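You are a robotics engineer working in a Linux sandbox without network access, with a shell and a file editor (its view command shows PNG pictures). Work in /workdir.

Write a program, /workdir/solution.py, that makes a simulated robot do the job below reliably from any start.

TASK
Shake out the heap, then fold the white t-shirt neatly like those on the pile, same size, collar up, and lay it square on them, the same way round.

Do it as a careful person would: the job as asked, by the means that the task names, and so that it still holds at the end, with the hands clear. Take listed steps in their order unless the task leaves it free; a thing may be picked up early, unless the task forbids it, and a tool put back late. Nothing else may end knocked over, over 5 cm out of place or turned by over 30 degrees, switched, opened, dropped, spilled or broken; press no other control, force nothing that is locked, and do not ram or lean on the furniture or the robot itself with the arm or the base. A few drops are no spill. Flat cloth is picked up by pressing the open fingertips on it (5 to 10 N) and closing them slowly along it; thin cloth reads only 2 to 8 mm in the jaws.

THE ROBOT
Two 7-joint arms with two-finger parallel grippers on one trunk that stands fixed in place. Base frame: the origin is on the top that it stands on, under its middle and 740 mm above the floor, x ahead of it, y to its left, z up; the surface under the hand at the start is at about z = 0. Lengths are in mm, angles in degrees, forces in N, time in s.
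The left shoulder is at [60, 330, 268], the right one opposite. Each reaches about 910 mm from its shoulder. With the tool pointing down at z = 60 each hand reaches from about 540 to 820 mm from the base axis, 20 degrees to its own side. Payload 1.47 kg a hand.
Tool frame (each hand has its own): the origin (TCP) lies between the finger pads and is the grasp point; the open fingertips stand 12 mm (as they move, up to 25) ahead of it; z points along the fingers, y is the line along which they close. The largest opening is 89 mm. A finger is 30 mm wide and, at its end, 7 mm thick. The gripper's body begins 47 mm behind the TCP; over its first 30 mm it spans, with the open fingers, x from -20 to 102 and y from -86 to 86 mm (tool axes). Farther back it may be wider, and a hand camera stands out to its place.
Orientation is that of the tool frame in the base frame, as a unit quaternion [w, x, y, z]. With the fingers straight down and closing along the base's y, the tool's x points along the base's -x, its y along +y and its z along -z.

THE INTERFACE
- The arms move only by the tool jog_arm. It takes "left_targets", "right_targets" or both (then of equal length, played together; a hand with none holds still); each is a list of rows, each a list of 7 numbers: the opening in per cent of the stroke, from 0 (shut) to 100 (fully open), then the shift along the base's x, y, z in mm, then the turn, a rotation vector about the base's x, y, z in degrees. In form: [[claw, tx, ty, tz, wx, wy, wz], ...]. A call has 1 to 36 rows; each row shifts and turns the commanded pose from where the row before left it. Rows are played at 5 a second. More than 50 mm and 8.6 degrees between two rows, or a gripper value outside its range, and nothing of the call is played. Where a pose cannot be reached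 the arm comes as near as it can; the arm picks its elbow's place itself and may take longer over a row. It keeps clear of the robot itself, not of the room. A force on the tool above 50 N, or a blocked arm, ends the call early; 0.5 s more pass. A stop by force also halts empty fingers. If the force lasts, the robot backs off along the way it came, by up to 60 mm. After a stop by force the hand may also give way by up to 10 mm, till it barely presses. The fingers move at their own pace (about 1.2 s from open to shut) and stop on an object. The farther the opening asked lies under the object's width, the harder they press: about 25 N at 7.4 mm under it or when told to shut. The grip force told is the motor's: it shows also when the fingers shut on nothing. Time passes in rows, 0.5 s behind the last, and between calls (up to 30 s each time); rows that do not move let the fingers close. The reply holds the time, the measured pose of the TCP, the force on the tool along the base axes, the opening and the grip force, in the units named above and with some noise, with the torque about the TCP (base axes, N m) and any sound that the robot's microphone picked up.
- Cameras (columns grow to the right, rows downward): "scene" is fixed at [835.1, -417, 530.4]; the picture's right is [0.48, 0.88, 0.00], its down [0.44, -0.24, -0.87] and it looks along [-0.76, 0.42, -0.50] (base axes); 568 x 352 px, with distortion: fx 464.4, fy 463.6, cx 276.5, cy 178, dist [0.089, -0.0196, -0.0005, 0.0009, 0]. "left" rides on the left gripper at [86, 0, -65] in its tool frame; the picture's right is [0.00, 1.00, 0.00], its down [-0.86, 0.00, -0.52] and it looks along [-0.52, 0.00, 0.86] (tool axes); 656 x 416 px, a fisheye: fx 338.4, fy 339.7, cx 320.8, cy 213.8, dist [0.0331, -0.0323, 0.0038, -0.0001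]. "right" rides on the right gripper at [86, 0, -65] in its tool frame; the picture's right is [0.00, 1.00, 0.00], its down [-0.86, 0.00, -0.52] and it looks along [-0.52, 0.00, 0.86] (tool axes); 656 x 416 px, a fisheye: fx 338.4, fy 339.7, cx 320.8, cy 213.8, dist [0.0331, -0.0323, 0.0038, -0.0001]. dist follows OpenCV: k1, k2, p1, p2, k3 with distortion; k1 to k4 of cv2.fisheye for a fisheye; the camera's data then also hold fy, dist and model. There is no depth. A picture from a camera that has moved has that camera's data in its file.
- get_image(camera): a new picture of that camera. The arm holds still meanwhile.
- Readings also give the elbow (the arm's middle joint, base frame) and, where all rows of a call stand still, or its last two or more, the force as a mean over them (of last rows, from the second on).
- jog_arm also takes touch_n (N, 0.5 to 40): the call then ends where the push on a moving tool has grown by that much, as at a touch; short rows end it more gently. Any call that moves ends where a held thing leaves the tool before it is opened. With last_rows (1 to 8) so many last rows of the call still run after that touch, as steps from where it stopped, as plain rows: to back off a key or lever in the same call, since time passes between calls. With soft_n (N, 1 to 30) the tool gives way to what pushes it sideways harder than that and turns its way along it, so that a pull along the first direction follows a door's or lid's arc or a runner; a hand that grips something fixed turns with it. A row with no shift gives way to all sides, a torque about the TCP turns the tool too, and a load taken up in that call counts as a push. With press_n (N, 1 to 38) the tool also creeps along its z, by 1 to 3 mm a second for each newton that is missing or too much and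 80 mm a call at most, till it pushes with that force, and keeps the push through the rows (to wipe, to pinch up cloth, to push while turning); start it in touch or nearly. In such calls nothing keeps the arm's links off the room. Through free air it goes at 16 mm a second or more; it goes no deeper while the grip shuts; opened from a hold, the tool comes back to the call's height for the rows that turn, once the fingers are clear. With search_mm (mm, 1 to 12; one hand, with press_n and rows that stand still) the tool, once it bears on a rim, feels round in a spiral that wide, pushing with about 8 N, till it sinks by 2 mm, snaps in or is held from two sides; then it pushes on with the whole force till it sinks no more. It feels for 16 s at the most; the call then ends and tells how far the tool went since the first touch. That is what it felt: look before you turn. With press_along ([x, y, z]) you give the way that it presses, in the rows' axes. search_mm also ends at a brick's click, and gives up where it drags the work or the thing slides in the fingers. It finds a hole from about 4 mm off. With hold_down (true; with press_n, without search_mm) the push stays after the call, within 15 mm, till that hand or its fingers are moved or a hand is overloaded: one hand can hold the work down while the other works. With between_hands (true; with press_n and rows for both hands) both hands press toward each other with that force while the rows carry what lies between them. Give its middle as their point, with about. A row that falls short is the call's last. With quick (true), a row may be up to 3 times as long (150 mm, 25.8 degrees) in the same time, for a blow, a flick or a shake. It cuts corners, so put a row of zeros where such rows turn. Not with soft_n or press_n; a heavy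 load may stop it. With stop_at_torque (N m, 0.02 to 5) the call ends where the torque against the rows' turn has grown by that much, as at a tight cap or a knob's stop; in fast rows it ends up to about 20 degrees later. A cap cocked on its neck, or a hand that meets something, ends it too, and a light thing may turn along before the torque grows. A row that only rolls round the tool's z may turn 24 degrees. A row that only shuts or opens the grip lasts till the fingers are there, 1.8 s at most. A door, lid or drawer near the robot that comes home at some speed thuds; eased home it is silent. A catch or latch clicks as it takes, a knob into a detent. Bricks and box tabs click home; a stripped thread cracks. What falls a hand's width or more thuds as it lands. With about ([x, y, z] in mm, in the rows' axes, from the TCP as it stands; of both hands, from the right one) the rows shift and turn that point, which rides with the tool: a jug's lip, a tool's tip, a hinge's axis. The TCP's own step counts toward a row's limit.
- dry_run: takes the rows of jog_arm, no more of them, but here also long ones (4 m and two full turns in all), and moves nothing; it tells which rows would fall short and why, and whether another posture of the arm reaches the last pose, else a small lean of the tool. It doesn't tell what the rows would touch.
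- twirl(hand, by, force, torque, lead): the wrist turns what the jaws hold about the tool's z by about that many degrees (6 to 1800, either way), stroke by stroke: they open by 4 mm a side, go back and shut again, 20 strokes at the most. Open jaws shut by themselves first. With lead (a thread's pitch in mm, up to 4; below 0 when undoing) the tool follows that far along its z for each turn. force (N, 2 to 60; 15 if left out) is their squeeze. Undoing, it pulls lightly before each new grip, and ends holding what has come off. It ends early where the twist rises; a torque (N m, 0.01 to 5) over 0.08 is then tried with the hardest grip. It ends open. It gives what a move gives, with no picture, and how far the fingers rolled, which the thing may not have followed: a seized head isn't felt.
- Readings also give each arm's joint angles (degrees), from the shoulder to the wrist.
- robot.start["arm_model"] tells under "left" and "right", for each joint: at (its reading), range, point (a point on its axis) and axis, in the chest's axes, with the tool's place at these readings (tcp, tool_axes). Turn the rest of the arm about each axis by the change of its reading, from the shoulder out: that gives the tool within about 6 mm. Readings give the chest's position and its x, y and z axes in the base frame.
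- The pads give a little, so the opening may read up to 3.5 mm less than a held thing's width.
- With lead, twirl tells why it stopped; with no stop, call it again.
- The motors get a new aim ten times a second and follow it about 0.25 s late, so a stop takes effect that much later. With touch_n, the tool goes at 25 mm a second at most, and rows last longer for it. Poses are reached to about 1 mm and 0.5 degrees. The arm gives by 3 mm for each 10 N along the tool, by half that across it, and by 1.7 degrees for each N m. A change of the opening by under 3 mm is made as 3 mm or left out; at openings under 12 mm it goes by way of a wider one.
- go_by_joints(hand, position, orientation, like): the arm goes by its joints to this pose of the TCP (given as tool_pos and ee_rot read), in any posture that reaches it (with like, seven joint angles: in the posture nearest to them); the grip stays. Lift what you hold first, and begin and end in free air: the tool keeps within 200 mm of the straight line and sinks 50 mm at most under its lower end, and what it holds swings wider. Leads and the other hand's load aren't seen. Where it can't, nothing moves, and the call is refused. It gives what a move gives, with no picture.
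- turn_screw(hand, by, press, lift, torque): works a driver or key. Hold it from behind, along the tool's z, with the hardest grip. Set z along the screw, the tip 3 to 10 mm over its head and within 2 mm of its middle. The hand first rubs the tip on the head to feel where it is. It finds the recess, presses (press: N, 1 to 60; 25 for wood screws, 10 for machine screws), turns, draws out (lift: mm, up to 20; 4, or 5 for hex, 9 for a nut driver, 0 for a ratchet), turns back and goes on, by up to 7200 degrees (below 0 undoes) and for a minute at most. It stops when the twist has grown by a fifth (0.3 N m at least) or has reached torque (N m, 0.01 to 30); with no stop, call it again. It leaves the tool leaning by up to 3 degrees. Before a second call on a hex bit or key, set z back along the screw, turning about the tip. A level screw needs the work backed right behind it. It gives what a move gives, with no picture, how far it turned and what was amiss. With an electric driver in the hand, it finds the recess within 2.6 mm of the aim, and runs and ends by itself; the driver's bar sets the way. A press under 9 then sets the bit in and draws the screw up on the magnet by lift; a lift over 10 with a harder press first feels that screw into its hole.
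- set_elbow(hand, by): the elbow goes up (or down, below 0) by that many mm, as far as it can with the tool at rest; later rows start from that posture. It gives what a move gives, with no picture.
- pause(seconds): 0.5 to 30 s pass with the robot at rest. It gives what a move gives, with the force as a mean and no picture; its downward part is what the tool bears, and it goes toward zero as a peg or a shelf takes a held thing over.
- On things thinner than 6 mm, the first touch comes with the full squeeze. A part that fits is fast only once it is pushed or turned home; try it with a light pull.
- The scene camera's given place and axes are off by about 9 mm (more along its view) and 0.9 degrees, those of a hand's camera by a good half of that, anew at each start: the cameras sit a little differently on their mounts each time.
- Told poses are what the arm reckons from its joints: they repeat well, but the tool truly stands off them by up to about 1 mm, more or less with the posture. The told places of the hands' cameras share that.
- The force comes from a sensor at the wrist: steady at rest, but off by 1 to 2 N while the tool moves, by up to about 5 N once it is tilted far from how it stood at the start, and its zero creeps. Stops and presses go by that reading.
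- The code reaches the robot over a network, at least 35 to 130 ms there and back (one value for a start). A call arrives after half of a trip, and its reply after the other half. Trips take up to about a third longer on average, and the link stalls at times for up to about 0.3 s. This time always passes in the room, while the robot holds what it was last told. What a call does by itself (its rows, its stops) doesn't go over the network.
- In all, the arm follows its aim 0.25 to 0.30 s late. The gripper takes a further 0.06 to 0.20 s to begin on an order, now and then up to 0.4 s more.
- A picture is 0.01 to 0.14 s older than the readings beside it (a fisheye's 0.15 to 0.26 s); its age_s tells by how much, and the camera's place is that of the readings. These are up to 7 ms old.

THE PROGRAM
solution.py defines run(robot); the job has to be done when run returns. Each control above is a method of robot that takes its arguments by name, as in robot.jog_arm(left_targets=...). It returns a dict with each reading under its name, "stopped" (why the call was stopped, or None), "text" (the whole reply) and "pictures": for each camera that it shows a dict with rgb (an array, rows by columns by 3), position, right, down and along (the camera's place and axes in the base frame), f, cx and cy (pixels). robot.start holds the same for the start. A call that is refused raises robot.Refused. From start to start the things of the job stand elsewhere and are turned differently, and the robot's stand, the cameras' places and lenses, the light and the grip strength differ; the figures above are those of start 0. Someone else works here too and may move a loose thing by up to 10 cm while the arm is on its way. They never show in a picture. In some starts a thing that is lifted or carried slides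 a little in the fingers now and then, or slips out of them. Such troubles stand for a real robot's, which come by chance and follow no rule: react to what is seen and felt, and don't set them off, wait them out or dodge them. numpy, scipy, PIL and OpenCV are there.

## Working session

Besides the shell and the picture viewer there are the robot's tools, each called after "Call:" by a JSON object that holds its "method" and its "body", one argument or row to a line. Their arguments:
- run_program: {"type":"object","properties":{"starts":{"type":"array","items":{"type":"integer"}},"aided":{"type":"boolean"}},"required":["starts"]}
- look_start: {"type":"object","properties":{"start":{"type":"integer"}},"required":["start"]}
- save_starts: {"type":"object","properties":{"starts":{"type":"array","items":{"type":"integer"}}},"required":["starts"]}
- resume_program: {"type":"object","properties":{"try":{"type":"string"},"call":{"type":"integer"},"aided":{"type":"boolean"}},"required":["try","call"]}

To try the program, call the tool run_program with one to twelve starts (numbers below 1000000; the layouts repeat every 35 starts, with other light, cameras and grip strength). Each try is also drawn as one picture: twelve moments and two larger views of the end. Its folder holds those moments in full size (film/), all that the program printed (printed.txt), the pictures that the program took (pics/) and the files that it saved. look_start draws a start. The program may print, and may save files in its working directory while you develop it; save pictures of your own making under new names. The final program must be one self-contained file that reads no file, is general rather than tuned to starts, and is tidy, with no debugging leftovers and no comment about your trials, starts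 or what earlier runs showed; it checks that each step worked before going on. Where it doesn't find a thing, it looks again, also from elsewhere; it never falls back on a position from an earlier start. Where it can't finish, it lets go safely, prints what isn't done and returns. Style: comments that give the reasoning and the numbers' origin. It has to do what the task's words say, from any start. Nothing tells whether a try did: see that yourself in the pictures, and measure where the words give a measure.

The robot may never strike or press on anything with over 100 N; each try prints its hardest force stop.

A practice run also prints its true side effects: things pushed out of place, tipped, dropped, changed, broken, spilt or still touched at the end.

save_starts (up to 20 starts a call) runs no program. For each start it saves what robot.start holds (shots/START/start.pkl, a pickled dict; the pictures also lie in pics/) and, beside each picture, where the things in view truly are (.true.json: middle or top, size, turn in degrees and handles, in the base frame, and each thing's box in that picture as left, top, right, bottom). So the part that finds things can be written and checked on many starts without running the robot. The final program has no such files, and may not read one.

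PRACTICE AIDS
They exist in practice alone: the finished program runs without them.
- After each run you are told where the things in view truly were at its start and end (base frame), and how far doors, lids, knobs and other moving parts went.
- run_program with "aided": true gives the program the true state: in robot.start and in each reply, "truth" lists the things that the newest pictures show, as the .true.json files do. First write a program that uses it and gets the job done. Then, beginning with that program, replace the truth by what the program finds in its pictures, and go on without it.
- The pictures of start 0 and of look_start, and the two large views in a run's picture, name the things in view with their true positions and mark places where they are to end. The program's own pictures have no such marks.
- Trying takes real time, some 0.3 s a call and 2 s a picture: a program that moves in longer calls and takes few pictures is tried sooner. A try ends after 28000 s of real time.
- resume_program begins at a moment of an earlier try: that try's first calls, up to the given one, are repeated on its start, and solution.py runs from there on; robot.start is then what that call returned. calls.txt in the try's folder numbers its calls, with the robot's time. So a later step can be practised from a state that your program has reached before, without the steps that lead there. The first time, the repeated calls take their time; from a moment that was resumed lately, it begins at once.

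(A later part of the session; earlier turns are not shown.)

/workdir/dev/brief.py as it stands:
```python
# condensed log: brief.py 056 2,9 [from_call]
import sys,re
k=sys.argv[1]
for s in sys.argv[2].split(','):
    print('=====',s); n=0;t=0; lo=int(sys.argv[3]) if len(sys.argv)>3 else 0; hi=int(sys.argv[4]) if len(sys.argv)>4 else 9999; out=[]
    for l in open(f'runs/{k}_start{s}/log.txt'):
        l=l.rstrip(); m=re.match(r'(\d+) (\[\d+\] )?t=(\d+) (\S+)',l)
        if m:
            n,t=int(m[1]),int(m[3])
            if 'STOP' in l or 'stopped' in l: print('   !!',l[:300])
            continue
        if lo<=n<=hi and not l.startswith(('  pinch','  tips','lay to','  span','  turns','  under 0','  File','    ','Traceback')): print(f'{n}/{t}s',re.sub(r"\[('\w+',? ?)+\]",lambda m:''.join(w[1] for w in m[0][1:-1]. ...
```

```bash
cd /workdir; python3 dev/brief.py 056 2,13,17,27,33,34 | grep -v -e calib -e "flat?" -e '^[0-9]*/[0-9]*s $'
```

```text
===== 2
17/27s surveyed [393,-465] 186.24 202.0 224.0 err [5,1] -0.76 walls [(-180, 172), (180, 184)]
18/27s state 0.42 []
32/58s state 0.66 d
46/90s state 0.54 dd
60/119s state 0.62 ddd
78/153s state 0.63 ddds
100/193s state 0.98 dddss
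100/193s hem [475,143] 169.12 face_up None ink 0 direct True 24
118/260s state 0.94 dddssh
118/260s hem [333,-230] 82.95 face_up True ink 376 direct True 24
135/298s state 0.99 dddsshh
135/298s   ease -9.4 best 13.97
136/298s flap 1 [197,384,163,26] 100.0
149/326s one flap: stray 5.0 neck -4.58 other side [170,172]
149/326s flap -1 [199,385,164,18] 102.29
162/351s strip [198,198,199,200,198,195,196,196,198] neck -4.63 len 485.84
177/379s   folded [381,-151] -75.05 202.0 240.0 ends [114,142] out 24.03 fill 0.89 ink 0  widths [199,198,198,200,202,204,202,200,206]
192/413s   folded [396,-217] 110.02 197.0 230.0 ends [122,114] out 12.67 fill 0.89 ink 379 [-1,-31] widths [188,194,193,195,197,198,207,211,211]
194/416s stack -8.7 -8.7
211/458s   folded [385,-462] -170.43 202.0 213.0 ends [122,113] out 15.62 fill 0.91 ink 421 [-5,-14] widths [194,200,201,204,203,202,200,204,201]
211/458s   off [-1,5,14,-15] turn 2.4 [-5,6]
===== 13
17/28s surveyed [504,-460] 180.95 202.0 225.0 err [1,-1] -1.05 walls [(-180, 122), (180, 132)]
18/28s state 0.42 []
32/60s state 0.55 d
46/91s state 0.54 dd
60/121s state 0.64 ddd
76/156s state 0.66 ddds
93/193s state 0.72 dddss
114/234s state 0.68 dddsss
128/270s state 0.67 dddsssd
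144/304s state 0.65 dddsssds
161/343s state 0.65 dddsssdss
178/383s state 0.99 dddsssdsss
178/383s hem [538,69] 167.78 face_up None ink 41 direct True 24
199/459s state 0.93 dddsssdsssh
199/459s hem [280,-242] 69.64 face_up True ink 378 direct True 24
219/508s state 0.92 dddsssdssshh
219/508s   ease -inf best 13.23
219/508s hem [110,-10] -0.84 face_up False ink 0 direct True 24
236/550s state 0.97 dddsssdssshhh
236/550s hem [283,-228] 72.68 face_up False ink 0 direct True 24
253/589s state 0.97 dddsssdssshhhh
253/589s   ease 2.08 best 13.23
254/589s flap 1 [191,335,162,34] 100.0
267/619s one flap: stray 7.0 neck 7.29 other side [168,171]
267/619s flap -1 [215,378,162,21] 96.35
282/648s strip [200,203,202,199,197,195,191,189,189] neck -5.34 len 485.35
297/682s   folded [390,131] 67.98 200.0 238.0 ends [115,129] out 16.9 fill 0.84 ink 0  widths [202,202,200,202,200,200,184,191,198]
314/717s   folded [413,191] -111.8 204.0 227.0 ends [104,104] out 6.82 fill 0.92 ink 367 [11,-34] widths [196,195,195,199,204,206,207,208,179]
316/720s stack 3.3 3.3
331/755s   folded [468,-436] 178.28 201.0 200.0 ends [107,111] out 16.97 fill 0.86 ink 448 [12,-22] widths [122,209,201,203,201,201,199,197,191]
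331/755s   off [-21,22,40,-37] turn -4.01 [-24,35]
331/755s pull 12.15
342/778s   under 64
342/778s   folded [514,-458] 181.11 203.0 201.0 ends [108,114] out 19.09 fill 0.82 ink 341 [22,-37] widths [105,199,197,203,203,198,209,203,199]
342/778s   off [-3,1,-6,2] turn -1.18 [1,-10]
===== 17
17/28s surveyed [475,-511] 181.61 203.0 225.0 err [1,-5] -0.39 walls [(180, 131), (180, 142)]
18/28s state 0.41 []
29/49s state 0.39 []
43/80s state 0.6 d
57/110s state 0.56 dd
78/147s state 0.66 dds
96/185s state 0.96 ddss
96/185s hem [552,-83] 189.88 face_up None ink 31 direct True 24
117/257s state 0.98 ddssh
117/257s hem [310,-259] 71.15 face_up True ink 369 direct True 24
137/303s state 0.99 ddsshh
137/303s   ease -10.5 best 10.06
138/303s flap 1 [210,381,169,15] 100.5
151/332s one flap: stray 4.0 neck -5.66 other side [169,180]
151/332s flap -1 [251,360,171,17] 103.33
164/359s strip [191,196,199,202,205,206,204,203,204] neck -16.21 len 486.72
177/387s   folded [322,129] 107.12 204.0 238.0 ends [116,136] out 17.66 fill 0.88 ink 0  widths [208,204,204,204,203,206,200,198,200]
191/417s   folded [299,188] -76.49 209.0 229.0 ends [116,112] out 11.84 fill 0.9 ink 333 [5,-21] widths [197,199,199,207,208,211,211,215,210]
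193/420s stack 0.22 0.22
206/447s   folded [303,177] -76.23 209.0 232.0 ends [115,108] out 10.46 fill 0.91 ink 347 [7,-20] widths [202,207,203,207,209,210,212,209,196]
208/450s stack -2.77 -2.77
227/495s   folded [452,-498] 92.56 208.0 215.0 ends [102,128] out 19.77 fill 0.83 ink 337 [4,-5] widths [163,206,213,207,207,207,209,213,178]
227/495s   off [-4,28,20,-31] turn -90.33 [-8,21]
227/495s pull None
227/495s TROUBLE  line 1916, in square_up
227/495s <run_path>.Trouble: the arms cannot do the next step where the shirt lies
231/502s state 0.5 []
246/534s state 0.5 d
260/565s state 0.55 dd
278/602s state 0.71 dds
296/643s state 0.74 ddss
314/683s state 0.62 ddsss
328/714s state 0.64 ddsssd
347/749s state 0.59 ddsssds
365/786s state 0.99 ddsssdss
365/786s hem [525,-32] 162.18 face_up None ink 0 direct True 24
385/832s state 0.99 ddsssdssh
385/832s   ease 0.47 best 10.06
389/836s flap 1 [203,376,165,23] 99.5
404/862s one flap: stray 7.0 neck -15.26 other side [173,185]
404/862s flap -1 [255,361,165,15] 107.13
417/889s strip [203,209,212,210,203,203,201,201,205] neck -20.58 len 488.62
434/918s   folded [398,83] 74.35 217.0 230.0 ends [126,142] out 27.31 fill 0.89 ink 0  widths [207,211,211,215,217,219,217,215,211]
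448/947s   folded [435,217] -105.42 214.0 223.0 ends [115,100] out 12.4 fill 0.89 ink 341 [18,-35] widths [201,205,210,213,214,215,217,219,180]
450/951s stack -1.24 -1.24
469/993s   folded [438,-489] 186.8 213.0 199.0 ends [121,100] out 22.8 fill 0.84 ink 445 [15,-19] widths [154,211,211,213,213,215,215,213,195]
469/993s   off [-16,29,34,-37] turn 3.61 [-20,34]
469/993s pull 2.57
480/1011s   folded [481,-511] 181.59 233.0 218.0 ends [134,126] out 27.06 fill 0.85 ink 358 [25,-42] widths [157,219,221,229,233,237,237,235,219]
480/1011s   off [17,11,12,4] turn -1.59 [5,-9]
480/1011s pull None
===== 27
17/25s surveyed [332,452] -47.03 200.0 222.0 err [3,-5] -0.03 walls [(-45, 527), (180, 320)]
21/30s state 0.39 []
35/63s state 0.64 d
52/114s state 0.97 ds
52/114s hem [140,54] 340.8 face_up None ink 0 direct True 9
72/185s state 0.99 dsh
72/185s   ease -26.88 best -25.02
73/185s flap 1 [227,336,167,19] 99.0
86/216s one flap: stray 8.0 neck 10.5 other side [164,168]
86/216s flap -1 [195,372,156,18] 93.75
100/240s strip [181,188,194,193,188,185,182,182,184] neck 4.21 len 484.84
116/272s   folded [461,171] 58.0 192.0 250.0 ends [124,129] out 3.78 fill 0.95 ink 0  widths [189,191,194,195,193,190,188,187,187]
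131/306s   folded [505,238] -117.41 185.0 209.0 ends [106,116] out 12.93 fill 0.86 ink 346 [4,-28] widths [176,182,183,183,185,187,194,203,179]
133/309s stack -28.28 -28.28
150/347s   folded [331,453] -50.47 185.0 206.0 ends [109,117] out 14.36 fill 0.9 ink 410 [4,-15] widths [165,185,187,184,185,184,184,185,168]
150/347s   off [-6,-10,7,-20] turn -4.54 [2,7]
150/347s pull 14.28
163/366s   under 104
163/366s   folded [320,472] -45.26 184.0 206.0 ends [118,118] out 14.95 fill 0.88 ink 361 [7,-32] widths [124,175,180,178,186,186,189,184,183]
163/366s   off [-1,-19,-14,6] turn 0.67 [8,-14]
163/366s pull 6.75
176/387s   under 40
176/387s   folded [300,456] -36.84 190.0 209.0 ends [106,107] out 11.29 fill 0.88 ink 394 [-3,-36] widths [170,186,186,189,190,192,192,199,196]
176/387s   off [-4,16,-17,18] turn 9.09 [-18,-17]
176/387s pull None
===== 33
17/26s surveyed [486,-553] 191.52 203.0 223.0 err [9,-2] -1.48 walls [(-180, 120), (180, 130)]
18/26s state 0.41 []
33/62s state 0.53 d
52/100s state 0.99 ds
52/100s hem [532,-228] 177.09 face_up None ink 176 direct True 24
71/172s state 0.99 dsh
71/172s hem [366,-271] 82.08 face_up True ink 348 direct True 24
90/220s state 1.0 dshh
90/220s   ease -25.44 best 6.01
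94/224s flap 1 [203,365,169,18] 100.5
107/249s one flap: stray 6.0 neck 2.42 other side [165,171]
107/249s flap -1 [212,370,161,16] 99.29
120/275s strip [207,209,206,202,202,201,197,195,194] neck -4.0 len 491.23
134/305s   folded [424,81] 64.69 203.0 234.0 ends [141,115] out 28.12 fill 0.88 ink 0  widths [203,204,203,203,205,205,206,199,200]
147/333s   folded [456,157] -120.46 194.0 200.0 ends [101,102] out 10.24 fill 0.87 ink 292 [2,-32] widths [169,192,188,191,194,201,203,195,144]
149/336s stack -3.86 -3.86
162/362s   folded [451,149] -118.23 196.0 204.0 ends [97,101] out 14.43 fill 0.87 ink 297 [2,-31] widths [185,198,194,195,196,207,204,186,132]
164/366s stack -1.48 -1.48
180/403s TROUBLE ^^^^^^^^^^^^^^^^^^^^^^^^^^^^^^^^^^^^^^^^^^^^^^^^^^^^^^^^^^^^^^^^^^^^^
180/403s ValueError: cannot convert float NaN to integer
184/410s state 0.56 []
197/441s state 0.64 d
211/475s state 0.56 dd
230/515s state 0.61 dds
246/557s state 0.97 ddss
246/557s hem [489,-6] 202.66 face_up None ink 34 direct True 24
264/596s state 0.98 ddssh
264/596s hem [296,-251] 70.81 face_up True ink 344 direct True 24
285/645s state 0.98 ddsshh
285/645s   ease -4.49 best 6.01
286/645s flap 1 [187,385,166,23] 99.5
299/673s one flap: stray 15.0 neck 0.09 other side [181,183]
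299/673s flap -1 [216,385,177,24] 99.45
312/696s strip [196,203,202,200,197,194,190,193,193] neck -3.85 len 487.67
326/728s   folded [307,101] 110.53 206.0 254.0 ends [127,128] out 6.5 fill 0.93 ink 0  widths [200,200,201,204,206,208,209,204,209]
340/760s   folded [287,153] -69.85 198.0 226.0 ends [117,106] out 9.57 fill 0.88 ink 340 [5,-30] widths [191,195,194,197,199,203,204,207,214]
342/764s stack -3.36 -3.36
358/804s   folded [439,-528] -156.84 195.0 198.0 ends [120,98] out 22.02 fill 0.87 ink 379 [1,-15] widths [137,197,195,194,193,194,195,193,178]
358/804s   off [-25,38,27,-36] turn 9.08 [-30,32]
358/804s pull 14.18
369/825s   folded [473,-551] 187.22 215.0 243.0 ends [116,127] out 7.46 fill 0.89 ink 360 [13,-50] widths [200,201,203,210,217,217,217,211,209]
369/825s   off [2,10,13,0] turn -6.87 [0,5]
===== 34
17/28s surveyed [476,-389] 190.32 204.0 226.0 err [9,-4] 0.32 walls [(-179, 131), (180, 148)]
18/28s state 0.41 []
28/46s state 0.39 []
42/77s state 0.57 d
56/107s state 0.67 dd
75/145s state 0.62 dds
91/181s state 0.95 ddss
91/181s hem [503,126] 169.86 face_up None ink 34 direct True 24
111/250s state 0.98 ddssh
111/250s hem [102,-12] 2.96 face_up True ink 363 direct True 24
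129/290s state 0.97 ddsshh
129/290s   ease 1.21 best 15.78
130/290s flap 1 [257,358,163,20] 101.0
143/317s one flap: stray 5.0 neck 17.03 other side [169,168]
143/317s flap -1 [177,335,163,21] 92.49
156/342s strip [185,189,193,191,189,189,187,187,193] neck 4.19 len 487.43
171/371s   folded [416,-82] -89.58 193.0 241.0 ends [129,122] out 10.24 fill 0.94 ink 0  widths [193,193,191,193,193,193,193,193,187]
184/405s   folded [414,-71] 93.48 193.0 220.0 ends [112,122] out 11.83 fill 0.86 ink 351 [-8,-12] widths [185,181,184,187,194,199,206,193,189]
186/408s stack -1.23 -1.23
199/432s   folded [414,-63] 183.62 216.0 192.0 ends [97,89] out 13.55 fill 0.88 ink 343 [6,-7] widths [0,216,204,215,220,222,218,211,53]
201/435s stack 3.35 3.35
216/470s   under 96
216/470s   folded [466,-400] 89.09 195.0 221.0 ends [106,104] out 9.07 fill 0.86 ink 430 [9,-17] widths [185,199,203,199,195,189,185,179,181]
216/470s   off [34,6,14,-12] turn -102.43 [16,5]
216/470s pull None
216/470s TROUBLE  line 1916, in square_up
216/470s <run_path>.Trouble: the arms cannot do the next step where the shirt lies
220/476s state 0.6 []
237/514s state 0.59 d
255/551s state 0.64 ds
272/588s state 0.7 dss
288/622s state 0.6 dsss
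302/657s state 0.51 dsssd
320/694s state 0.61 dsssds
336/728s state 0.99 dsssdss
336/728s hem [526,96] 166.73 face_up None ink 0 direct True 24
353/765s state 0.96 dsssdssh
353/765s   ease -inf best 15.78
353/765s hem [112,-9] 1.85 face_up False ink 0 direct True 24
370/804s state 0.99 dsssdsshh
370/804s   ease 2.44 best 15.78
371/804s flap 1 [176,371,166,25] 99.5
384/827s one flap: stray 11.0 neck 4.53 other side [165,164]
384/827s flap -1 [163,382,161,21] 97.24
397/849s strip [200,206,209,211,209,207,205,201,193] neck -4.78 len 494.46
411/877s   folded [521,11] 5.01 222.0 240.0 ends [127,140] out 23.65 fill 0.9 ink 0  widths [222,221,223,224,224,220,216,210,205]
425/906s   folded [589,20] -175.82 222.0 210.0 ends [89,87] out 10.27 fill 0.89 ink 312 [1,-42] widths [186,215,218,224,224,221,222,218,122]
427/909s stack 8.81 8.81
442/943s   folded [458,-394] -171.97 225.0 196.0 ends [108,98] out 20.21 fill 0.88 ink 376 [1,-30] widths [84,221,218,225,230,231,225,219,195]
442/943s   off [15,5,10,-29] turn -3.71 [6,11]
442/943s pull -3.7
453/960s   folded [469,-380] -174.73 218.0 212.0 ends [95,99] out 8.24 fill 0.88 ink 373 [-10,-45] widths [196,210,210,214,222,218,226,226,135]
453/960s   off [1,16,-4,-2] turn -6.46 [-5,-2]
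453/960s pull None
```

```bash
cd /workdir; cat src/45_plans.py
```

```text
# ---------------------------------------------------------------- planning
FINGER = 25.0           # the shut fingertips stand this far under the TCP
PINCH_HEIGHT = 42.0     # of the TCP over flat cloth, before it feels down to it
HOVER = 130.0           # of the TCP while an empty hand passes over cloth
SAFE_GAP = 5.0          # the balls are fuller than the links, so a small gap between them will do
AMPLE_GAP = 25.0        # more room than this is not sought
# The tilts that a hand may have while it pinches, and afterwards.
TILTS = [(0, 0), *((side * first, side * later) for side in (1, -1) for first, later in ((14, 14), (14, 28), (28, 28)))]

# A place to pinch: the direction along which the jaws close, the height of what the cloth
# lies on, by how many degrees the closing direction may be off, and by how many the hand
# leans so that the finger on that side is the lower one.
Spot = namedtuple("Spot", "point closing ground skews dip", defaults=(0.0, (0, -25, 25), 0))
# `over` and `start` hold a pose for each hand: before it goes down to the cloth, and after.
Plan = namedtuple("Plan", "worth over start stops")


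def rests(hand, room):
    """High poses out of the other arm's way, on several headings from the shoulder."""
    side = np.sign(SHOULDER[hand][1])
    poses = np.array([[*(SHOULDER[hand][:2] + 320 * way(side * a)), 520, 180 + side * a, *(5 * way(side * a))]
                      for a in (0, -15, 20, 45, -35, 70)])
    return poses[room_for(hand, poses, room)[0] > SAFE_GAP]


def detours(hand, begin, goal, room):
    """Poses by way of which a hand may go: on the straight line, and above or inward of its ends."""
    poses = [*np.linspace(begin, goal, 4)[1:3]]
    for pose in (begin, goal):
        poses += [[*pose[:2], max(pose[2], 330), *pose[3:]],
                  [*(pose[:2] + [400, 0]) / 2, max(pose[2], 200), pose[3], 0, 0]]
    poses = eased(hand, poses, room)
    return poses[room_for(hand, poses, room)[0] > 0]


def route(chains, angles, begin, goal, room, refused):
    """Moves by the joints, [(hand, pose)], that take the hands in turn from their poses to their
    goals, if need be by way of detours and rests. An A* search; gives None without a way."""
    poses = {hand: [begin[hand], goal[hand], *rests(hand, room), *detours(hand, begin[hand], goal[hand], room)]
             for hand in HANDS}
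    places = {hand: [angles[hand]] + [chains[hand].angles_for(pose) for pose in poses[hand][1:]] for hand in HANDS}
    there = {hand: np.abs(goal[hand] - begin[hand]).max() < 3 for hand in HANDS}

    def seconds(hand, a, b):
        return 0 if a == b or there[hand] and (a, b) == (0, 1) else 1 + np.abs(places[hand][a] - places[hand][b]).max() / 50

    @cache
    def swept(hand, a, b):
        track, posture = chains[hand].sweep(places[hand][a], places[hand][b])
        gaps, balls = room_for(hand, track, room, posture)
        # go_by_joints would seek another way if this one strayed 200 mm or sank by 50.
        strays = norm(track[:, :3] - np.linspace(track[0, :3], track[-1, :3], len(track)))
        lowest = min(track[0, 2], track[-1, 2])
        return np.minimum.reduce([gaps, 190 - strays, track[:, 2] - max(lowest - 45, min(lowest, HOVER) - 20)]), balls

    queue, seen = [(0, 0, (0, 0), ())], set()
    while queue:
        _, cost, state, moves = heappop(queue)
        if not any(seconds(hand, k, 1) for hand, k in zip(HANDS, state)):
            return [(hand, poses[hand][k]) for hand, k in moves]
        if state not in seen:
            seen.add(state)
            for side, hand in enumerate(HANDS):
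                standing = swept(OTHER[hand], state[1 - side], state[1 - side])[1][:1]
                for k in range(1, len(poses[hand])):
                    gaps, balls = swept(hand, state[side], k)
                    gaps = np.minimum(gaps, between(balls, standing))
                    lack = min(AMPLE_GAP, gaps[0], gaps[-1] if k == 1 else np.inf) - gaps.min()
                    ends = np.append(poses[hand][state[side]], poses[hand][k])
                    if gaps.min() > min(0, gaps[0]) - 12 and all(norm(ends - other) > 10 for other in refused):
                        after = (k, state[1]) if side == 0 else (state[0], k)
                        spent = cost + seconds(hand, state[side], k) + (max(lack, 0) / 8) ** 2
                        left = sum(seconds(other, j, 1) for other, j in zip(HANDS, after))
                        heappush(queue, (spent + left, spent, after, (*moves, (hand, k))))
    return None


def ways_for(hand, spot, path, room, tilts, skews):
    """The ways in which a hand can pinch a spot and follow a path: costs and stops for each.

    A hand may tilt about its line of closing, since both fingertips then still touch. A path's
    rows are poses, with the yaw counted from the pinch's, and the share of tilt and dip that stays."""
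    options = np.reshape([(skew, *tilt, yaw) for skew in skews for tilt in tilts
                          for yaw in yaws_for(hand, spot.point, spot.closing + skew)], (-1, 4))
    rows = np.array([*([*spot.point, spot.ground + height, 0, 0, 0, 1] for height in (HOVER, PINCH_HEIGHT)), *path], float)
    skew, first, later, yaw = options.T[..., None]
    tilt, closing = np.where(np.arange(len(rows)) < 2, first, later), spot.closing + skew + rows[:, 3]
    stops = np.repeat(rows[None, :, :6], len(options), 0)
    stops[..., 3] += yaw
    stops[..., 4:] += rows[:, 6:] * (tilt[..., None] * way(closing + 90) - spot.dip * way(closing))
    costs = np.abs(options - [0, 0, 0, 180 + heading(hand, spot.point)]) @ [0.3, 0, 0.4, 0.02]
    costs += np.maximum(np.abs(first[:, 0]) - 14, 0)        # more tilted, only a corner of each finger takes cloth
    clear = room_for(hand, stops[:, 1], room)[0] > SAFE_GAP
    wanted, costs = stops[clear], costs[clear]
    stops = eased(hand, wanted, room)
    stops[:, 1] = wanted[:, 1]
    # Any other lean twists the cloth in the fingers.
    costs += 0.15 * norm(stops - wanted).max(1) + 0.3 * np.maximum(norm(stops[..., 4:]).max(1) - 35, 0)
    for pose in room.shunned:
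        costs += 20 * (norm(stops - pose).min(1) < 20)
    return costs, stops


def plan_for(tasks, room):
    """The best plan for {hand: (spot, path)}, or None. A hand without a task gets out of the way."""
    count = 2 + len(next(iter(tasks.values()))[1])
    rows = np.linspace(0, count - 1, 4 * count - 3)
    blend = np.maximum(0, 1 - np.abs(rows[:, None] - np.arange(count)))     # from stops to rows
    best = None
    for plain in (True, False):         # upright hands first; most often they will do
        ways = []
        for hand in HANDS:
            if hand in tasks:
                spot, path = tasks[hand]
                costs, stops = ways_for(hand, spot, path, room, *((TILTS[:1], (0,)) if plain else (TILTS, spot.skews)))
            else:
                stops = np.repeat(rests(hand, room)[:, None], count, 1)
                costs = 0.1 * np.arange(len(stops))
            gaps, balls = room_for(hand, blend @ stops, room)
            gaps = gaps.min(1) if hand in tasks else np.full(len(stops), AMPLE_GAP)
            clear = gaps > SAFE_GAP
            ways.append((costs[clear], stops[clear], gaps[clear], balls[clear].astype(np.float32)))
            if not clear.any():
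                break
        else:
            costs, stops, gaps, balls = zip(*ways)
            gap = np.minimum(between(balls[0][:, None], balls[1][None]).min(-1), np.minimum.outer(*gaps))
            worth = np.where(gap > SAFE_GAP, np.minimum(gap, AMPLE_GAP) - np.add.outer(*costs), -np.inf)
            chosen = np.unravel_index(worth.argmax(), worth.shape)
            if worth[chosen] > (best.worth if best else -np.inf):
                poses = {hand: options[k] for hand, options, k in zip(HANDS, stops, chosen)}
                best = Plan(worth[chosen], {hand: poses[hand][0] for hand in HANDS},
                            {hand: poses[hand][1] for hand in tasks},
                            [{hand: poses[hand][k] for hand in tasks} for k in range(2, count)])
        if best and best.worth > 10:
            break
    return best


def best_of(plans):
    return max((plan for plan in plans if plan), key=lambda plan: plan.worth, default=None)


def best_laying(frames, planner, count=6):
    """Weighs room for the cloth against room for the arms; gives (plan, frame) or None."""
    tried = ((spare, planner(frame), frame) for spare, frame in frames)
    found = list(islice((item for item in tried if item[1]), count))
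    return max(found, key=lambda item: 0.5 * min(item[0], 25) + item[1].worth)[1:] if found else None


def layings(pinched, lying, hanging, room):
    """Where cloth may be laid, the roomiest first: [(room in mm, frame)].

    A frame's origin is where the hands end and its v the way they drag. In it are given the
    points to be pinched next, the cloth's outline, and where it hangs before it touches."""
    origins = GRID[::8, ::8][room.workable[::8, ::8] > -10]
    found = []
    for angle in range(0, 360, 10):
        turned = Frame([0, 0], angle)
        spare = np.min([weight * sample(layer, origins[:, None] + turned.at(*np.transpose(points))).min(1)
                        for layer, points, weight in ((room.workable, pinched, 1), (room.free, lying, 1),
                                                      (room.airy, hanging, 2))], 0)
        chosen = []
        for k in np.argsort(-spare)[:150]:
            if spare[k] > -25 and len(chosen) < 6 and all(norm(origins[k] - origins[j]) > 30 for j in chosen):
                chosen.append(k)
        found += [(spare[k], Frame(origins[k], angle)) for k in chosen]
    return sorted(found, key=lambda item: -item[0])


def descent(hang, run_up=50.0):
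    """(v, height) of the hands that lay hanging cloth down, ending at v = 0.

    Going forward as far as down lays the cloth without slack. The start is flatter, so that
    the lower end is already dragged as it touches and cannot tuck under."""
    top = hang + FINGER
    return [(-hang - run_up, top + 10 + run_up / 2), (-hang + 60, top - 45), (-0.45 * hang, 0.47 * hang + FINGER),
            (-45, 65), (0, FINGER + 6)]


HEM_SPAN = 2 * HALF_BODY - 32       # between the hands, when they hold the hem's corners
LIFTED = 3      # so many stops of a laying bring the cloth to where it hangs ready


def lifting(begin, frame, hang, ground=0.0):
    """(point, share of the turn, height) of the stops that lift cloth from a ground this high
    and lay it along a frame."""
    (first, top), *down = descent(hang)
    ready = frame.at(0, first)
    return [(begin, 0, ground + 150), ((begin + ready) / 2, 0.5, max(0.8 * top, min(top, 330))), (ready, 1, top),
            *((frame.at(0, v), 1, height) for v, height in down)]


def two_handed(spots, frame, side, stages, room):
    """Takes two spots, the left hand's first, and ends with that hand on this side of the frame.

    The hands turn with the line between them, so nothing twists. A stage is (that line's middle,
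    share of the turn, height, its length, how far the hands lean ahead, share of their tilt)."""
    # The arms cannot cross, so the line from the right hand to the left one stays within
    # 125 degrees of +y.
    before, after = (wrap(angle - 90) for angle in (angle_of(spots[0].point - spots[1].point), frame.angle + 90 * side))
    if max(abs(before), abs(after)) > 125:
        return None
    turn = after - before
    return plan_for({hand: (spot, [[*(middle + half * span * way(90 + before + share * turn)), height, share * turn,
                                    *(-lean * frame.along), tilt] for middle, share, height, span, lean, tilt in stages])
                     for hand, spot, half in zip(HANDS, spots, (0.5, -0.5))}, room)


def laying_plan(spots, span, hang, frame, room, sides=(1, -1)):
    """Lifts the cloth by two spots, stretches it to a span and lays it along a frame."""
    left, right = (spot.point for spot in spots)
    stages = lifting((left + right) / 2, frame, hang)
    stages = [(middle, share, height, apart, 0, 1 - share)
              for part, apart in ((stages[:LIFTED], min(norm(left - right), span)), (stages[LIFTED - 1:], span))
              for middle, share, height in part]
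    return best_of(two_handed(spots, frame, side, stages, room) for side in sides)


def dragging_plan(hand, spot, hang, frame, room):
    """Lifts the cloth by one spot and draws it out along the frame, the pinched tip ahead."""
    stages = lifting(spot.point, frame, hang, spot.ground)
    turn = wrap(frame.angle - spot.closing, 180)
    return plan_for({hand: (spot, [[*point, height, share * turn, 0, 0, 1 - share]
                                   for point, share, height in stages])}, room)


def turning_plan(spots, landings, room, lean=20):
    """Two hands turn an edge over, in an arc about the line midway to where it lands."""
    paths = []
    for spot, landing in zip(spots, landings):
        move = landing - spot.point
        paths.append([[*(spot.point + share * move), FINGER + 8 + rise * norm(move) / 2, 0,
                       *(-tilt * lean * unit(move)), 1]
                      for share, rise, tilt in ((0.03, 0.2, 0), (0.2, 0.6, 0), (0.5, 0.8, 0.3),
                                                (0.8, 0.5, 0.7), (1, 0.06, 1))])
    return best_of(plan_for(dict(zip(hands, zip(spots, paths))), room) for hands in (HANDS, HANDS[::-1]))


def flap_plan(shirt, side, places, folds, room):
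    """Folds one side in. `places` are the (|u|, v) to pinch, `folds` the |u| of the fold there."""
    return turning_plan([Spot(shirt.at(side * u, v), shirt.angle + 90) for u, v in places],
                        [shirt.at(side * (2 * fold - u), v) for (u, v), fold in zip(places, folds)], room)


def halving_plan(shirt, places, reach, room):
    """Folds the hem's half over. `places` are the (u, v) to pinch; they land at `reach` - v, and a
    little farther apart, so that the hem does not sag."""
    return turning_plan([Spot(shirt.at(u, v), shirt.angle + 180, 0, (0, -20, 20), 6) for u, v in places],
                        [shirt.at(u + 4 * np.sign(u), reach - v) for u, v in places], room)


def ease_of_folding(shirt, room):
    """The worth of the hardest of the steps that follow, for a shirt that lies in this frame."""
    def plans():
        yield halving_plan(shirt, [(-83, 8), (83, 8)], SHIRT_LENGTH + OVERSHOOT, room)
        for side in (1, -1):
            yield flap_plan(shirt, side, [(200, 360), (HALF_BODY - 8, 20)], (107, 116), room)
        yield best_rolling(Packet(Frame(shirt.at(0, 372), shirt.angle), length=260), room)

    worths = [plan.worth for plan in takewhile(bool, plans())]
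    return min(worths) if len(worths) == 4 else -np.inf


def folding_places(room):
    """Where the shirt can be laid out by its hem and then be folded, the best first:
    [(worth, frame of that laying, the sides of it on which the left hand can be)]."""
    places = []
    pinched = [(side * u, -v) for side in (1, -1) for u, v in ((HALF_BODY - 8, 20), (200, 360))]
    for spare, frame in layings(pinched, SHIRT * [1, -1], curtain(SHIRT_LENGTH), room):
        if sum(frame.angle == other.angle for _, other, _ in places) < 2 and len(places) < 24:
            corners = hem_at(frame)
            sides = [side for side in (1, -1)
                     if laying_plan(corners[::side], HEM_SPAN, SHIRT_LENGTH, frame, room, [side])]
            ease = ease_of_folding(Frame(frame.origin, frame.angle + 180), room) if sides else -np.inf
            if ease > -np.inf:
                places.append((ease + 0.4 * min(spare, 25), frame, sides))
    return sorted(places, key=lambda place: -place[0])


def hem_at(frame):
    """The spots at the hem's corners, once the hem is laid in this frame."""
    return [Spot(frame.at(side * HEM_SPAN / 2, 0), frame.angle) for side in (1, -1)]


def curtain(hang):
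    """Where the shirt hangs between two hands before it is laid."""
    return [(u, descent(hang)[0][0]) for u in np.linspace(-170, 170, 5)]


def hand_orders(spots, room):
    """The orders (left, right) in which the two hands can take two spots."""
    return [pair for pair in (spots, spots[::-1])
            if plan_for({hand: (spot, []) for hand, spot in zip(HANDS, pair)}, room)]


def same_face_side(pair, body):
    """The side of a laying's frame on which the left hand keeps the same face up.

    `body` is the direction in which the cloth now extends from the pair of spots."""
    return int(np.sign(wrap(body - angle_of(pair[0].point - pair[1].point))))


def hem_laying(spots, body, turn_over, places, room):
    """The best (plan, frame, whether it turns the shirt over) that lays the shirt out for folding.

    `turn_over` is true, false, or None if it may be either."""
    found = []
    pairs = hand_orders(spots, room)
    for worth, frame, sides in places:
        for pair, side in product(pairs, sides):
            turns = side != same_face_side(pair, body)
            plan = turn_over in (None, turns) and laying_plan(pair, HEM_SPAN, SHIRT_LENGTH, frame, room, [side])
            if plan:
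                found.append((worth + 0.3 * plan.worth, (plan, frame, turns)))
        if len(found) > 2:
            break
    return max(found, key=lambda item: item[0])[1] if found else None


def hem_shifting(spots, body, turn_over, places, room):
    """Like hem_laying, but a laying of the lower part only, from which hem_laying can go on.

    As the arms cannot cross, turning the shirt over mostly needs the hands to swap corners."""
    hang = 280      # enough for the hem to be recognized again
    pairs = hand_orders(spots, room)
    frames = layings([(-160, 0), (160, 0)], list(product((-170, 170), (-100, -220))), curtain(hang), room)
    for _, frame in sorted(frames, key=lambda item: abs(wrap(item[1].angle - 90, 180)) + 0.2 * abs(item[1].origin[1])
                           - min(item[0], 30)):
        for pair, side in product(pairs, (1, -1)):
            plan = laying_plan(pair, HEM_SPAN, hang, frame, room, [side])
            turns = side != same_face_side(pair, body)
            left_to_turn = None if turn_over is None else turn_over != turns
            if plan and hem_laying(hem_at(frame), frame.angle + 180, left_to_turn, places, room):
                return plan, frame, turns
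    return None


# The shirt once it is folded: its frame (at its middle, v toward the collar), its size, and the
# v of its open end at the two corners. The sizes given here serve for plans made ahead.
Packet = namedtuple("Packet", "frame width length ends", defaults=(206.0, 240.0, (112.0, 112.0)))
OVERSHOOT = 12.0    # the hem is laid this far beyond the collar; rolling over takes it back
GRIP_IN = 18.0      # from a side of the folded shirt to the middle of the fingers at its corner
TRAIL = 165.0       # from a pulling hand to the point of the folded shirt that does not slide sideways


def corners_of(packet):
    return packet.frame.at(np.array([-1, 1, 1, -1]) * packet.width / 2, np.array([-1, -1, 1, 1]) * packet.length / 2)


def rolling_plan(packet, back, room):
    """Turns the folded shirt over by its fold: drags it back this far, then leads the fold over
    the open end. Gives the plan and the shirt afterwards.

    The hands stay so low that the open end lies on the table till it flips; hanging free, its
    folded-in sides would open."""
    frame, fold = packet.frame, 13 - packet.length / 2
    spots = [Spot(frame.at(side * (packet.width / 2 - GRIP_IN), fold), frame.angle + 180, 6, (0, -12, 12), 10) for side in (1, -1)]
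    arc = [(-30, 80, 0), (-back, 150, 0), (150 - back, 165, 10), (340 - back, 150, 25), (420 - back, 75, 25), (465 - back, 41, 25)]
    rolled = Packet(Frame(frame.at(0, fold + 370 - back), frame.angle + 180))
    if sample(room.free, [*corners_of(rolled), *(corners_of(packet)[:2] - back * frame.along)]).min() < 0:
        return None, rolled
    paths = [[[*(spot.point + v * frame.along), height, 0, *(-lean * frame.along), 1] for v, height, lean in arc]
             for spot in spots]
    return best_of(plan_for(dict(zip(hands, zip(spots, paths))), room) for hands in (HANDS, HANDS[::-1])), rolled


def best_rolling(packet, room):
    """The roll that does best, counting the way to the pile from where it ends."""
    plans = []
    for back in (210, 290, 140):
        plan, rolled = rolling_plan(packet, back, room)
        if plan and all(plan.worth > other.worth for other in plans):
            onward = stacking_plan(rolled, room) or staging_plan(rolled, room, 6)
            plans += [plan._replace(worth=min(plan.worth, onward.worth))] if onward else []
    return best_of(plans)


def carrying_plan(packet, goal, room, onto=0.0, leans=(0, 0)):
    """Lifts the folded shirt by the corners of its open end and lays it in another frame.

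    So both ends of each folded-in side are held, and it hangs as a closed pouch. The outer
    fingers dip to the table, or they would pass over the lowest layers. `leans` tell how far
    the hands lean ahead as the laying begins and as it ends."""
    frame, half, lean = packet.frame, packet.width / 2 - GRIP_IN, leans[0]
    points = frame.at([half, -half], np.array(packet.ends) - 18)
    ground = PILE_TOP * (sample(room.off_pile, points).min() < 10)
    spots = [Spot(point, frame.angle, ground + 6, (0, -10, 10), 4 if ground else 12) for point in points]
    held = np.mean(packet.ends) - 18 - 8        # closing takes in 8 mm more
    (first, top), *down = ((v + held, height + onto) for v, height in descent(held + packet.length / 2, 10))
    begin, ready, span = frame.at(0, held), goal.at(0, first), norm(points[0] - points[1]) + 2
    high = top + max(ground - onto, 0)
    stages = [(begin, 0, high, span, 0, 1), ((begin + ready) / 2, 0.5, high, span, lean / 2, 1), (ready, 1, top, span, lean, 1),
              *((goal.at(0, v), 1, height, span, tipped, 1) for (v, height), tipped in zip(down, np.linspace(*leans, 4)))]
    askew = Frame(goal.origin, goal.angle + angle_of(points[0] - points[1]) - frame.angle - 90)    # as the corners are
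    return best_of(two_handed(spots[::side], askew, side, stages, room) for side in (1, -1))


def trailed(angle, path):
    """The direction in which the folded shirt trails after a pull along a path, given the one
    before; and the widest angle between the two on the way."""
    widest = 0
    for move in np.diff(path, axis=0):
        off = wrap(angle - angle_of(move))
        angle += 2 * np.degrees(np.arctan(np.tan(np.radians(off / 2)) * np.exp(-norm(move) / TRAIL))) - off
        widest = max(widest, abs(off))
    return angle, widest


def fold_corner(packet, side):
    """A corner of the fold, and the direction of the diagonal that ends there."""
    corner = packet.frame.at(side * packet.width / 2, -packet.length / 2)
    return corner, angle_of(corner - packet.frame.origin)


def pulling_plan(packet, room, outermost=None):
    """Pulls the shirt, which lies partly on the pile, into place by a corner of its fold.

    There one pinch gets all layers, and the shirt follows like a trailer; a bend in the way turns
    it. `outermost` gives the outline's true corner for a direction."""
    options = []
    for side in (1, -1):
        (corner, diagonal), (goal, wanted) = (fold_corner(k, side) for k in (packet, Packet(room.pile.frame)))
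        begin = (outermost(diagonal) if outermost else corner) - 26 * way(diagonal)
        end = goal - 44 * way(wanted)       # closing takes in 18 mm more
        for bend in np.arange(-0.4, 0.41, 0.05):
            via = (begin + end) / 2 + bend * norm(end - begin) * way(angle_of(end - begin) + 90)
            turn, widest = trailed(diagonal, [begin, via, end]) - np.array([diagonal, 0])
            askew = abs(wrap(packet.frame.angle + turn - room.pile.frame.angle))
            if widest < 70:         # pulled more sideways than that, the cloth folds over
                options.append((2 * askew + (widest / 25) ** 2, begin, via, end, diagonal, turn))
    if not options:
        return None
    cost, begin, via, end, diagonal, turn = min(options, key=lambda option: option[0])
    low, rise = PILE_TOP + 46, min(0.35 * norm(end - begin), 70)
    path = [[*begin, low, 0, 0, 0, 1], [*via, low + rise, turn / 2, 0, 0, 1], [*end, low, turn, 0, 0, 1]]
    plan = plan_for({room.pile.hand: (Spot(begin, diagonal, PILE_TOP + 4, (0, -20, 20)), path)}, room)
    return plan and plan._replace(worth=plan.worth - cost)


def stations(room):
    """Where the folded shirt may be put down on its way, about as the pile lies; the best first."""
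    outline = corners_of(Packet(Frame([0, -90], 90)))
    frames = layings(outline[2:], outline, [(0, -230)], room)
    frames.sort(key=lambda item: 0.3 * abs(wrap(item[1].angle - room.pile.frame.angle))
                + 0.05 * abs(item[1].origin[1]) - min(item[0], 50))
    chosen = {}
    for _, frame in frames:     # one for each direction
        chosen.setdefault(frame.angle, Frame(frame.at(0, -90), frame.angle))
    return list(chosen.values())


def landings(room):
    """The best ways to lay the shirt on the pile: [(cost, frame, lean of the hands)].

    Where the farther hand does not reach, it is laid short, for the nearer one to pull it on."""
    pile, options = room.pile.frame, [(0.0, room.pile.frame)]
    for side, pull, askew in product((1, -1), (40, 60, 80, 100, 125, 150, 180, 210), (0, -15, 15, -30, 30)):
        goal, diagonal = fold_corner(Packet(pile), side)
        way_in = diagonal + askew
        turn = askew - 2 * np.degrees(np.arctan(np.tan(np.radians(askew / 2)) * np.exp(pull / TRAIL)))
        corner = fold_corner(Packet(Frame([0, 0], pile.angle + turn)), side)[0]
        options.append((8 + 0.08 * pull + 0.15 * abs(turn), Frame(goal - pull * way(way_in) - corner, pile.angle + turn)))
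    far = SHOULDER[OTHER[room.pile.hand]][:2]
    # Leaning by 60 degrees, a hand reaches 910 mm at the most.
    options = [(cost, frame) for cost, frame in sorted(options, key=lambda option: option[0])
               if norm(corners_of(Packet(frame))[:2] - far).min() < 910]
    for start in room.stations[:8]:
        found = []
        for cost, frame in options[:24]:
            if len(found) < 5 and (not cost or pulling_plan(Packet(frame), room)):
                plans = [(carrying_plan(Packet(start), frame, room, PILE_TOP + 10, leans), leans)
                         for leans in ((0, 0), (20, 0), (35, 0), (25, -12))]
                found += sorted(((plan.worth + leans[1] / 2 - cost, cost, frame, leans) for plan, leans in plans if plan),
                                key=lambda item: -item[0])[:1]
        if found:
            return [item[1:] for item in sorted(found, key=lambda item: -item[0])[:3]]
    return []


def stacking_plan(packet, room):
    plans = ((carrying_plan(packet, frame, room, PILE_TOP + 10, leans), cost - room.landings[0][0])
             for cost, frame, leans in room.landings)
    return best_of(plan and plan._replace(worth=plan.worth - cost) for plan, cost in plans)


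def staging_plan(packet, room, tries=40):
    """Carries the shirt to a place on the table from which it gets to the pile; that second pinch
    counts as much as no room at all for an arm."""
    for frame in room.stations[:tries]:
        plan = carrying_plan(packet, frame, room)
        onward = plan and stacking_plan(Packet(frame), room)
        if onward:
            return plan._replace(worth=min(plan.worth, onward.worth) - AMPLE_GAP)
    return None
```

```bash
cd /workdir; export OMP_NUM_THREADS=1 OPENBLAS_NUM_THREADS=1; cat dev/zoom.py dev/off.py dev/logp.py
```

```text
# top views of all eye pictures of a run, in the shirt's frame, with ticks.  zoom.py NNN [z]
import sys; sys.path.insert(0,'/workdir/dev')
from off import *; from fin import local,marks
ims=[]
for a in sys.argv[1:]:
  k,*ns=a.split('@'); k,*st=k.split(':')
  for run in sorted(glob.glob(f'/workdir/runs/{k}_start{st[0] if st else "*"}')):
    for l in looks(run):
        if l['cam']=='scene' or ns and str(l['n']) not in ns[0].split(','): continue
        W=l['truth']['white']; c=np.array(W['centre'],float); on=c[2]>40; ang=S.angle_of(np.array(W['neck'][:2])-c[:2]); F=S.Frame(c[:2],ang)
        if on: G=l['truth']['grey']; F=S.Frame(G['centre'][:2],G['yaw']+90)
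        im,to=local(l['shot'],F,54 if on else 14,170,1.15)
        cv2.polylines(im,[to(F.at(np.array([-1,1,1,-1])*107.5,np.array([-1,-1,1,1])*122))],True,(0,0,255),1); marks(im,to,l); cv2.putText(im,f"{run[14:].replace('_start',':')}@{l['n']} top {W['top_z']:.0f}",(2,14),0,.5,(0,255,255),1); ims.append(im)
sheet(ims,min(len(ims),4),'/workdir/out/a.png')
import sys,glob,pickle,json,numpy as np,cv2,types,os
sys.path.insert(0,'/workdir/dev')
from cam import load; from sheet import sheet
S=types.ModuleType('S'); exec(compile(''.join(open(f).read() for f in sorted(glob.glob('/workdir/src/*.py'))),'ALL','exec'),S.__dict__)
def looks(run,mount=None):
    L=pickle.load(open(run+'/looks.pkl','rb'))
    fs=[f for f in sorted(glob.glob(run+'/pics/*.png')) if not os.path.basename(f).startswith('000')]
    assert len(fs)>=len(L),(len(fs),len(L))
    fs=fs[-len(L):] if len(fs)>len(L) else fs
    for l,f in zip(L,fs):
        l['file']=f
        if l['cam']!='scene':
            m=l.get('mount',np.zeros(6)) if mount is None else mount[l['cam']]
            l['shot']=S.Shot(load(f),l['poses'],l['cam'],m)
    return L
def crop(im,box):
    x0,x1,y0,y1=box; g=S.GRID[0,0]
    return im[int((x0-g[0])/2):int((x1-g[0])/2),int((y0-g[1])/2):int((y1-g[1])/2)]
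def colour(shot,z=0,dim=True):
    c,seen=shot.from_above(z); im=(np.exp(c)-4).clip(0,255).astype(np.uint8)[:,:,::-1].copy()
    if dim: im[~seen]//=3
    return im
def px(p): return np.round((np.asarray(p)-S.GRID[0,0])[...,::-1]/2).astype(np.int32)
def poly(im,P,c,closed=True): cv2.polylines(im,[px(P)],closed,c,1)
def dot(im,p,c,r=3): cv2.circle(im,px(p[:2]).tolist(),r,c,-1)
def cont(im,m,c): cv2.drawContours(im,cv2.findContours(m.astype(np.uint8),cv2.RETR_LIST,cv2.CHAIN_APPROX_NONE)[0],-1,c,1)
NAMES='u1 u2 elb f1 f2 f3 wr fl g190 g140 b+ b- cam fin+ fin-'.split()
def why(tracks,room,post=None):
    out=[]; B={}
    for h in S.HANDS:
        P=tracks[h]; e,w,sp=post[h] if post else S.elbow_up(h,P); b=S.arm_balls(h,P,e,w); B[h]=b; fl,z=b[...,:2],b[...,2]
        if len(P)<2: continue
        G={'mast':S.norm(fl)-S.MAST_RADIUS,'room':room.gap(fl,z),'pile':room.over_pile(fl,z)}
        c=np.hypot(S.norm(fl-S.SHOULDER[h][:2]),np.maximum(z-268,0))-68; c[:,:7]=np.inf; G['own']=c
        G['other']=np.hypot(S.norm(fl-S.SHOULDER[S.OTHER[h]][:2]),np.maximum(z-380,0))-np.interp(z,[100,220],[68,108])
        zz=z.copy(); zz[:,-2:]=999; G['table']=zz
        for n,g in G.items():
            g=g-S.BALL_RADII; i,k=np.unravel_index(g.argmin(),g.shape); out.append((g.min(),f'{h[0]}:{n}:{NAMES[k]}@{i}/{len(P)}'))
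        i=sp.argmin(); out.append((sp[i]+10,f'{h[0]}:limit@{i}/{len(P)}{P[i].round().astype(int).tolist()}'))
    g=S.norm(B['left'][:,:,None]-B['right'][:,None])-S.BALLS_APART; i,a,b=np.unravel_index(g.argmin(),g.shape); out.append((g.min(),f'pair:{NAMES[a]}-{NAMES[b]}@{i}/{len(g)}'))
    return [f'{g:.0f} {n}' for g,n in sorted(out) if g<=5]


# ---- development only: log of calls with truth
import time as _time, pickle as _pickle
_T0 = _time.time(); _LOG = open('log.txt', 'w'); TRUTH = {}; _N = [0]; _SAVED = []
def _i(v): return str([round(float(x)) for x in np.ravel(v)]).replace(' ', '')
def say(*a): print(*[_i(x) if isinstance(x, np.ndarray) else (round(x, 2) if isinstance(x, float) else x) for x in a], file=_LOG, flush=True)
def _truth(r):
    for t in r.get('truth', []): TRUTH[t['name'].split()[-2] if 'shirt' in t['name'] else t['name']] = t
_call = Arms.call
def _logged(self, control, **k):
    import inspect
    if not _N[0]: _truth(self.robot.start)
    who = [f.function for f in inspect.stack()[1:7] if f.function not in ('jog', 'move', 'call', 'set_claws', 'picture', 'run', '<module>')][:2]
    try: r = _call(self, control, **k)
    except Exception as e:
        say('REFUSED', control, who, str(e)[:300]); raise
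    _N[0] += 1; _truth(r); R = self.reading
    if control == 'get_image':
        W = TRUTH.get('white')
        say(f"{_N[0]} t={R['time']:.0f} pic {k['camera']}", *(['own', _i(W['own_corners'][0]), _i(W['own_corners'][1]), _i(W['own_corners'][2]), _i(W['own_corners'][3]), 'neck', _i(W['neck']), 'top', W['top_z']] if W and 'own_corners' in W else []))
        _SAVED.append(dict(n=_N[0], cam=k['camera'], truth=dict(TRUTH), poses=self.poses()))
        _pickle.dump(_SAVED, open('looks.pkl', 'wb'))
    else:
        say(f"{_N[0]} [{_time.time()-_T0:.0f}] t={R['time']:.0f} {'<'.join(who)}", *[f"{h[0].upper()}{_i(self.pose(h))} w{R[h+'_width']} F{_i(R[h+'_contact_force'])} e{norm(elbow_up(h,self.pose(h)[None])[0][0]-R[h+'_elbow']):.0f}" for h in HANDS], r['stopped'] or '', *[l[:80] for l in r['text'].split('\n') if 'out of reach' in l])
    return r
Arms.call = _logged

_shot = Job.shot
def _shot2(self, hand):
    s = _shot(self, hand); _SAVED[-1]['mount'] = self.mount[hand].copy(); _pickle.dump(_SAVED, open('looks.pkl', 'wb')); return s
Job.shot = _shot2

_survey = Job.survey
def _survey2(self):
    _survey(self); R = self.room; P = R.pile; G = TRUTH.get('grey')
    _pickle.dump(dict(eye=self.eye, mount=self.mount[self.eye].tolist(), table=np.packbits(R.table).tobytes(), basket=np.packbits(R.off_basket < 0).tobytes(), walls=[(o.tolist(), float(d)) for o, d in R.walls],
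        pile=(P.frame.origin.tolist(), P.frame.angle, float(P.width), float(P.length), P.ink.tolist(), float(P.light))), open('room.pkl', 'wb'))
    say('surveyed', P.frame.origin, P.frame.angle, float(P.width), float(P.length), *(['err', P.frame.origin - G['centre'][:2], float(wrap(P.frame.angle - G['yaw'] - 90))] if G else []), 'walls', [(round(float(angle_of(o))), round(d)) for o, d in R.walls])
Job.survey = _survey2
```

View /workdir/runs/056_start9/film.png

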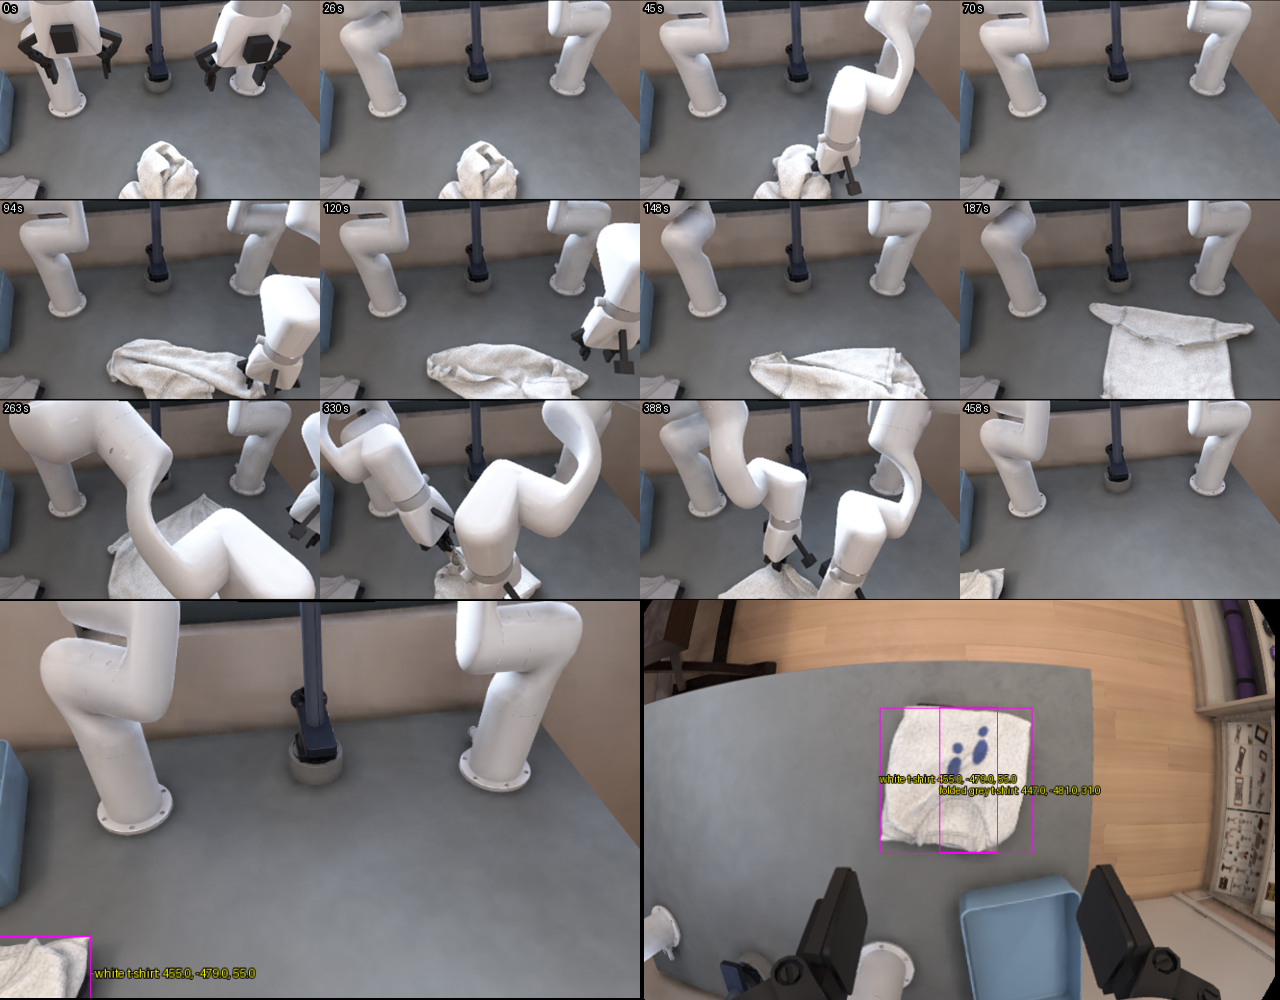

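```bash
cd /workdir; export OMP_NUM_THREADS=1 OPENBLAS_NUM_THREADS=1; python3 dev/zoom.py 056:9@154,167,202,213 056:13@297,314,331,342 056:2@177,192,211 056:33@134,147,162 056:33@358,369
```

```text
(no output)
```

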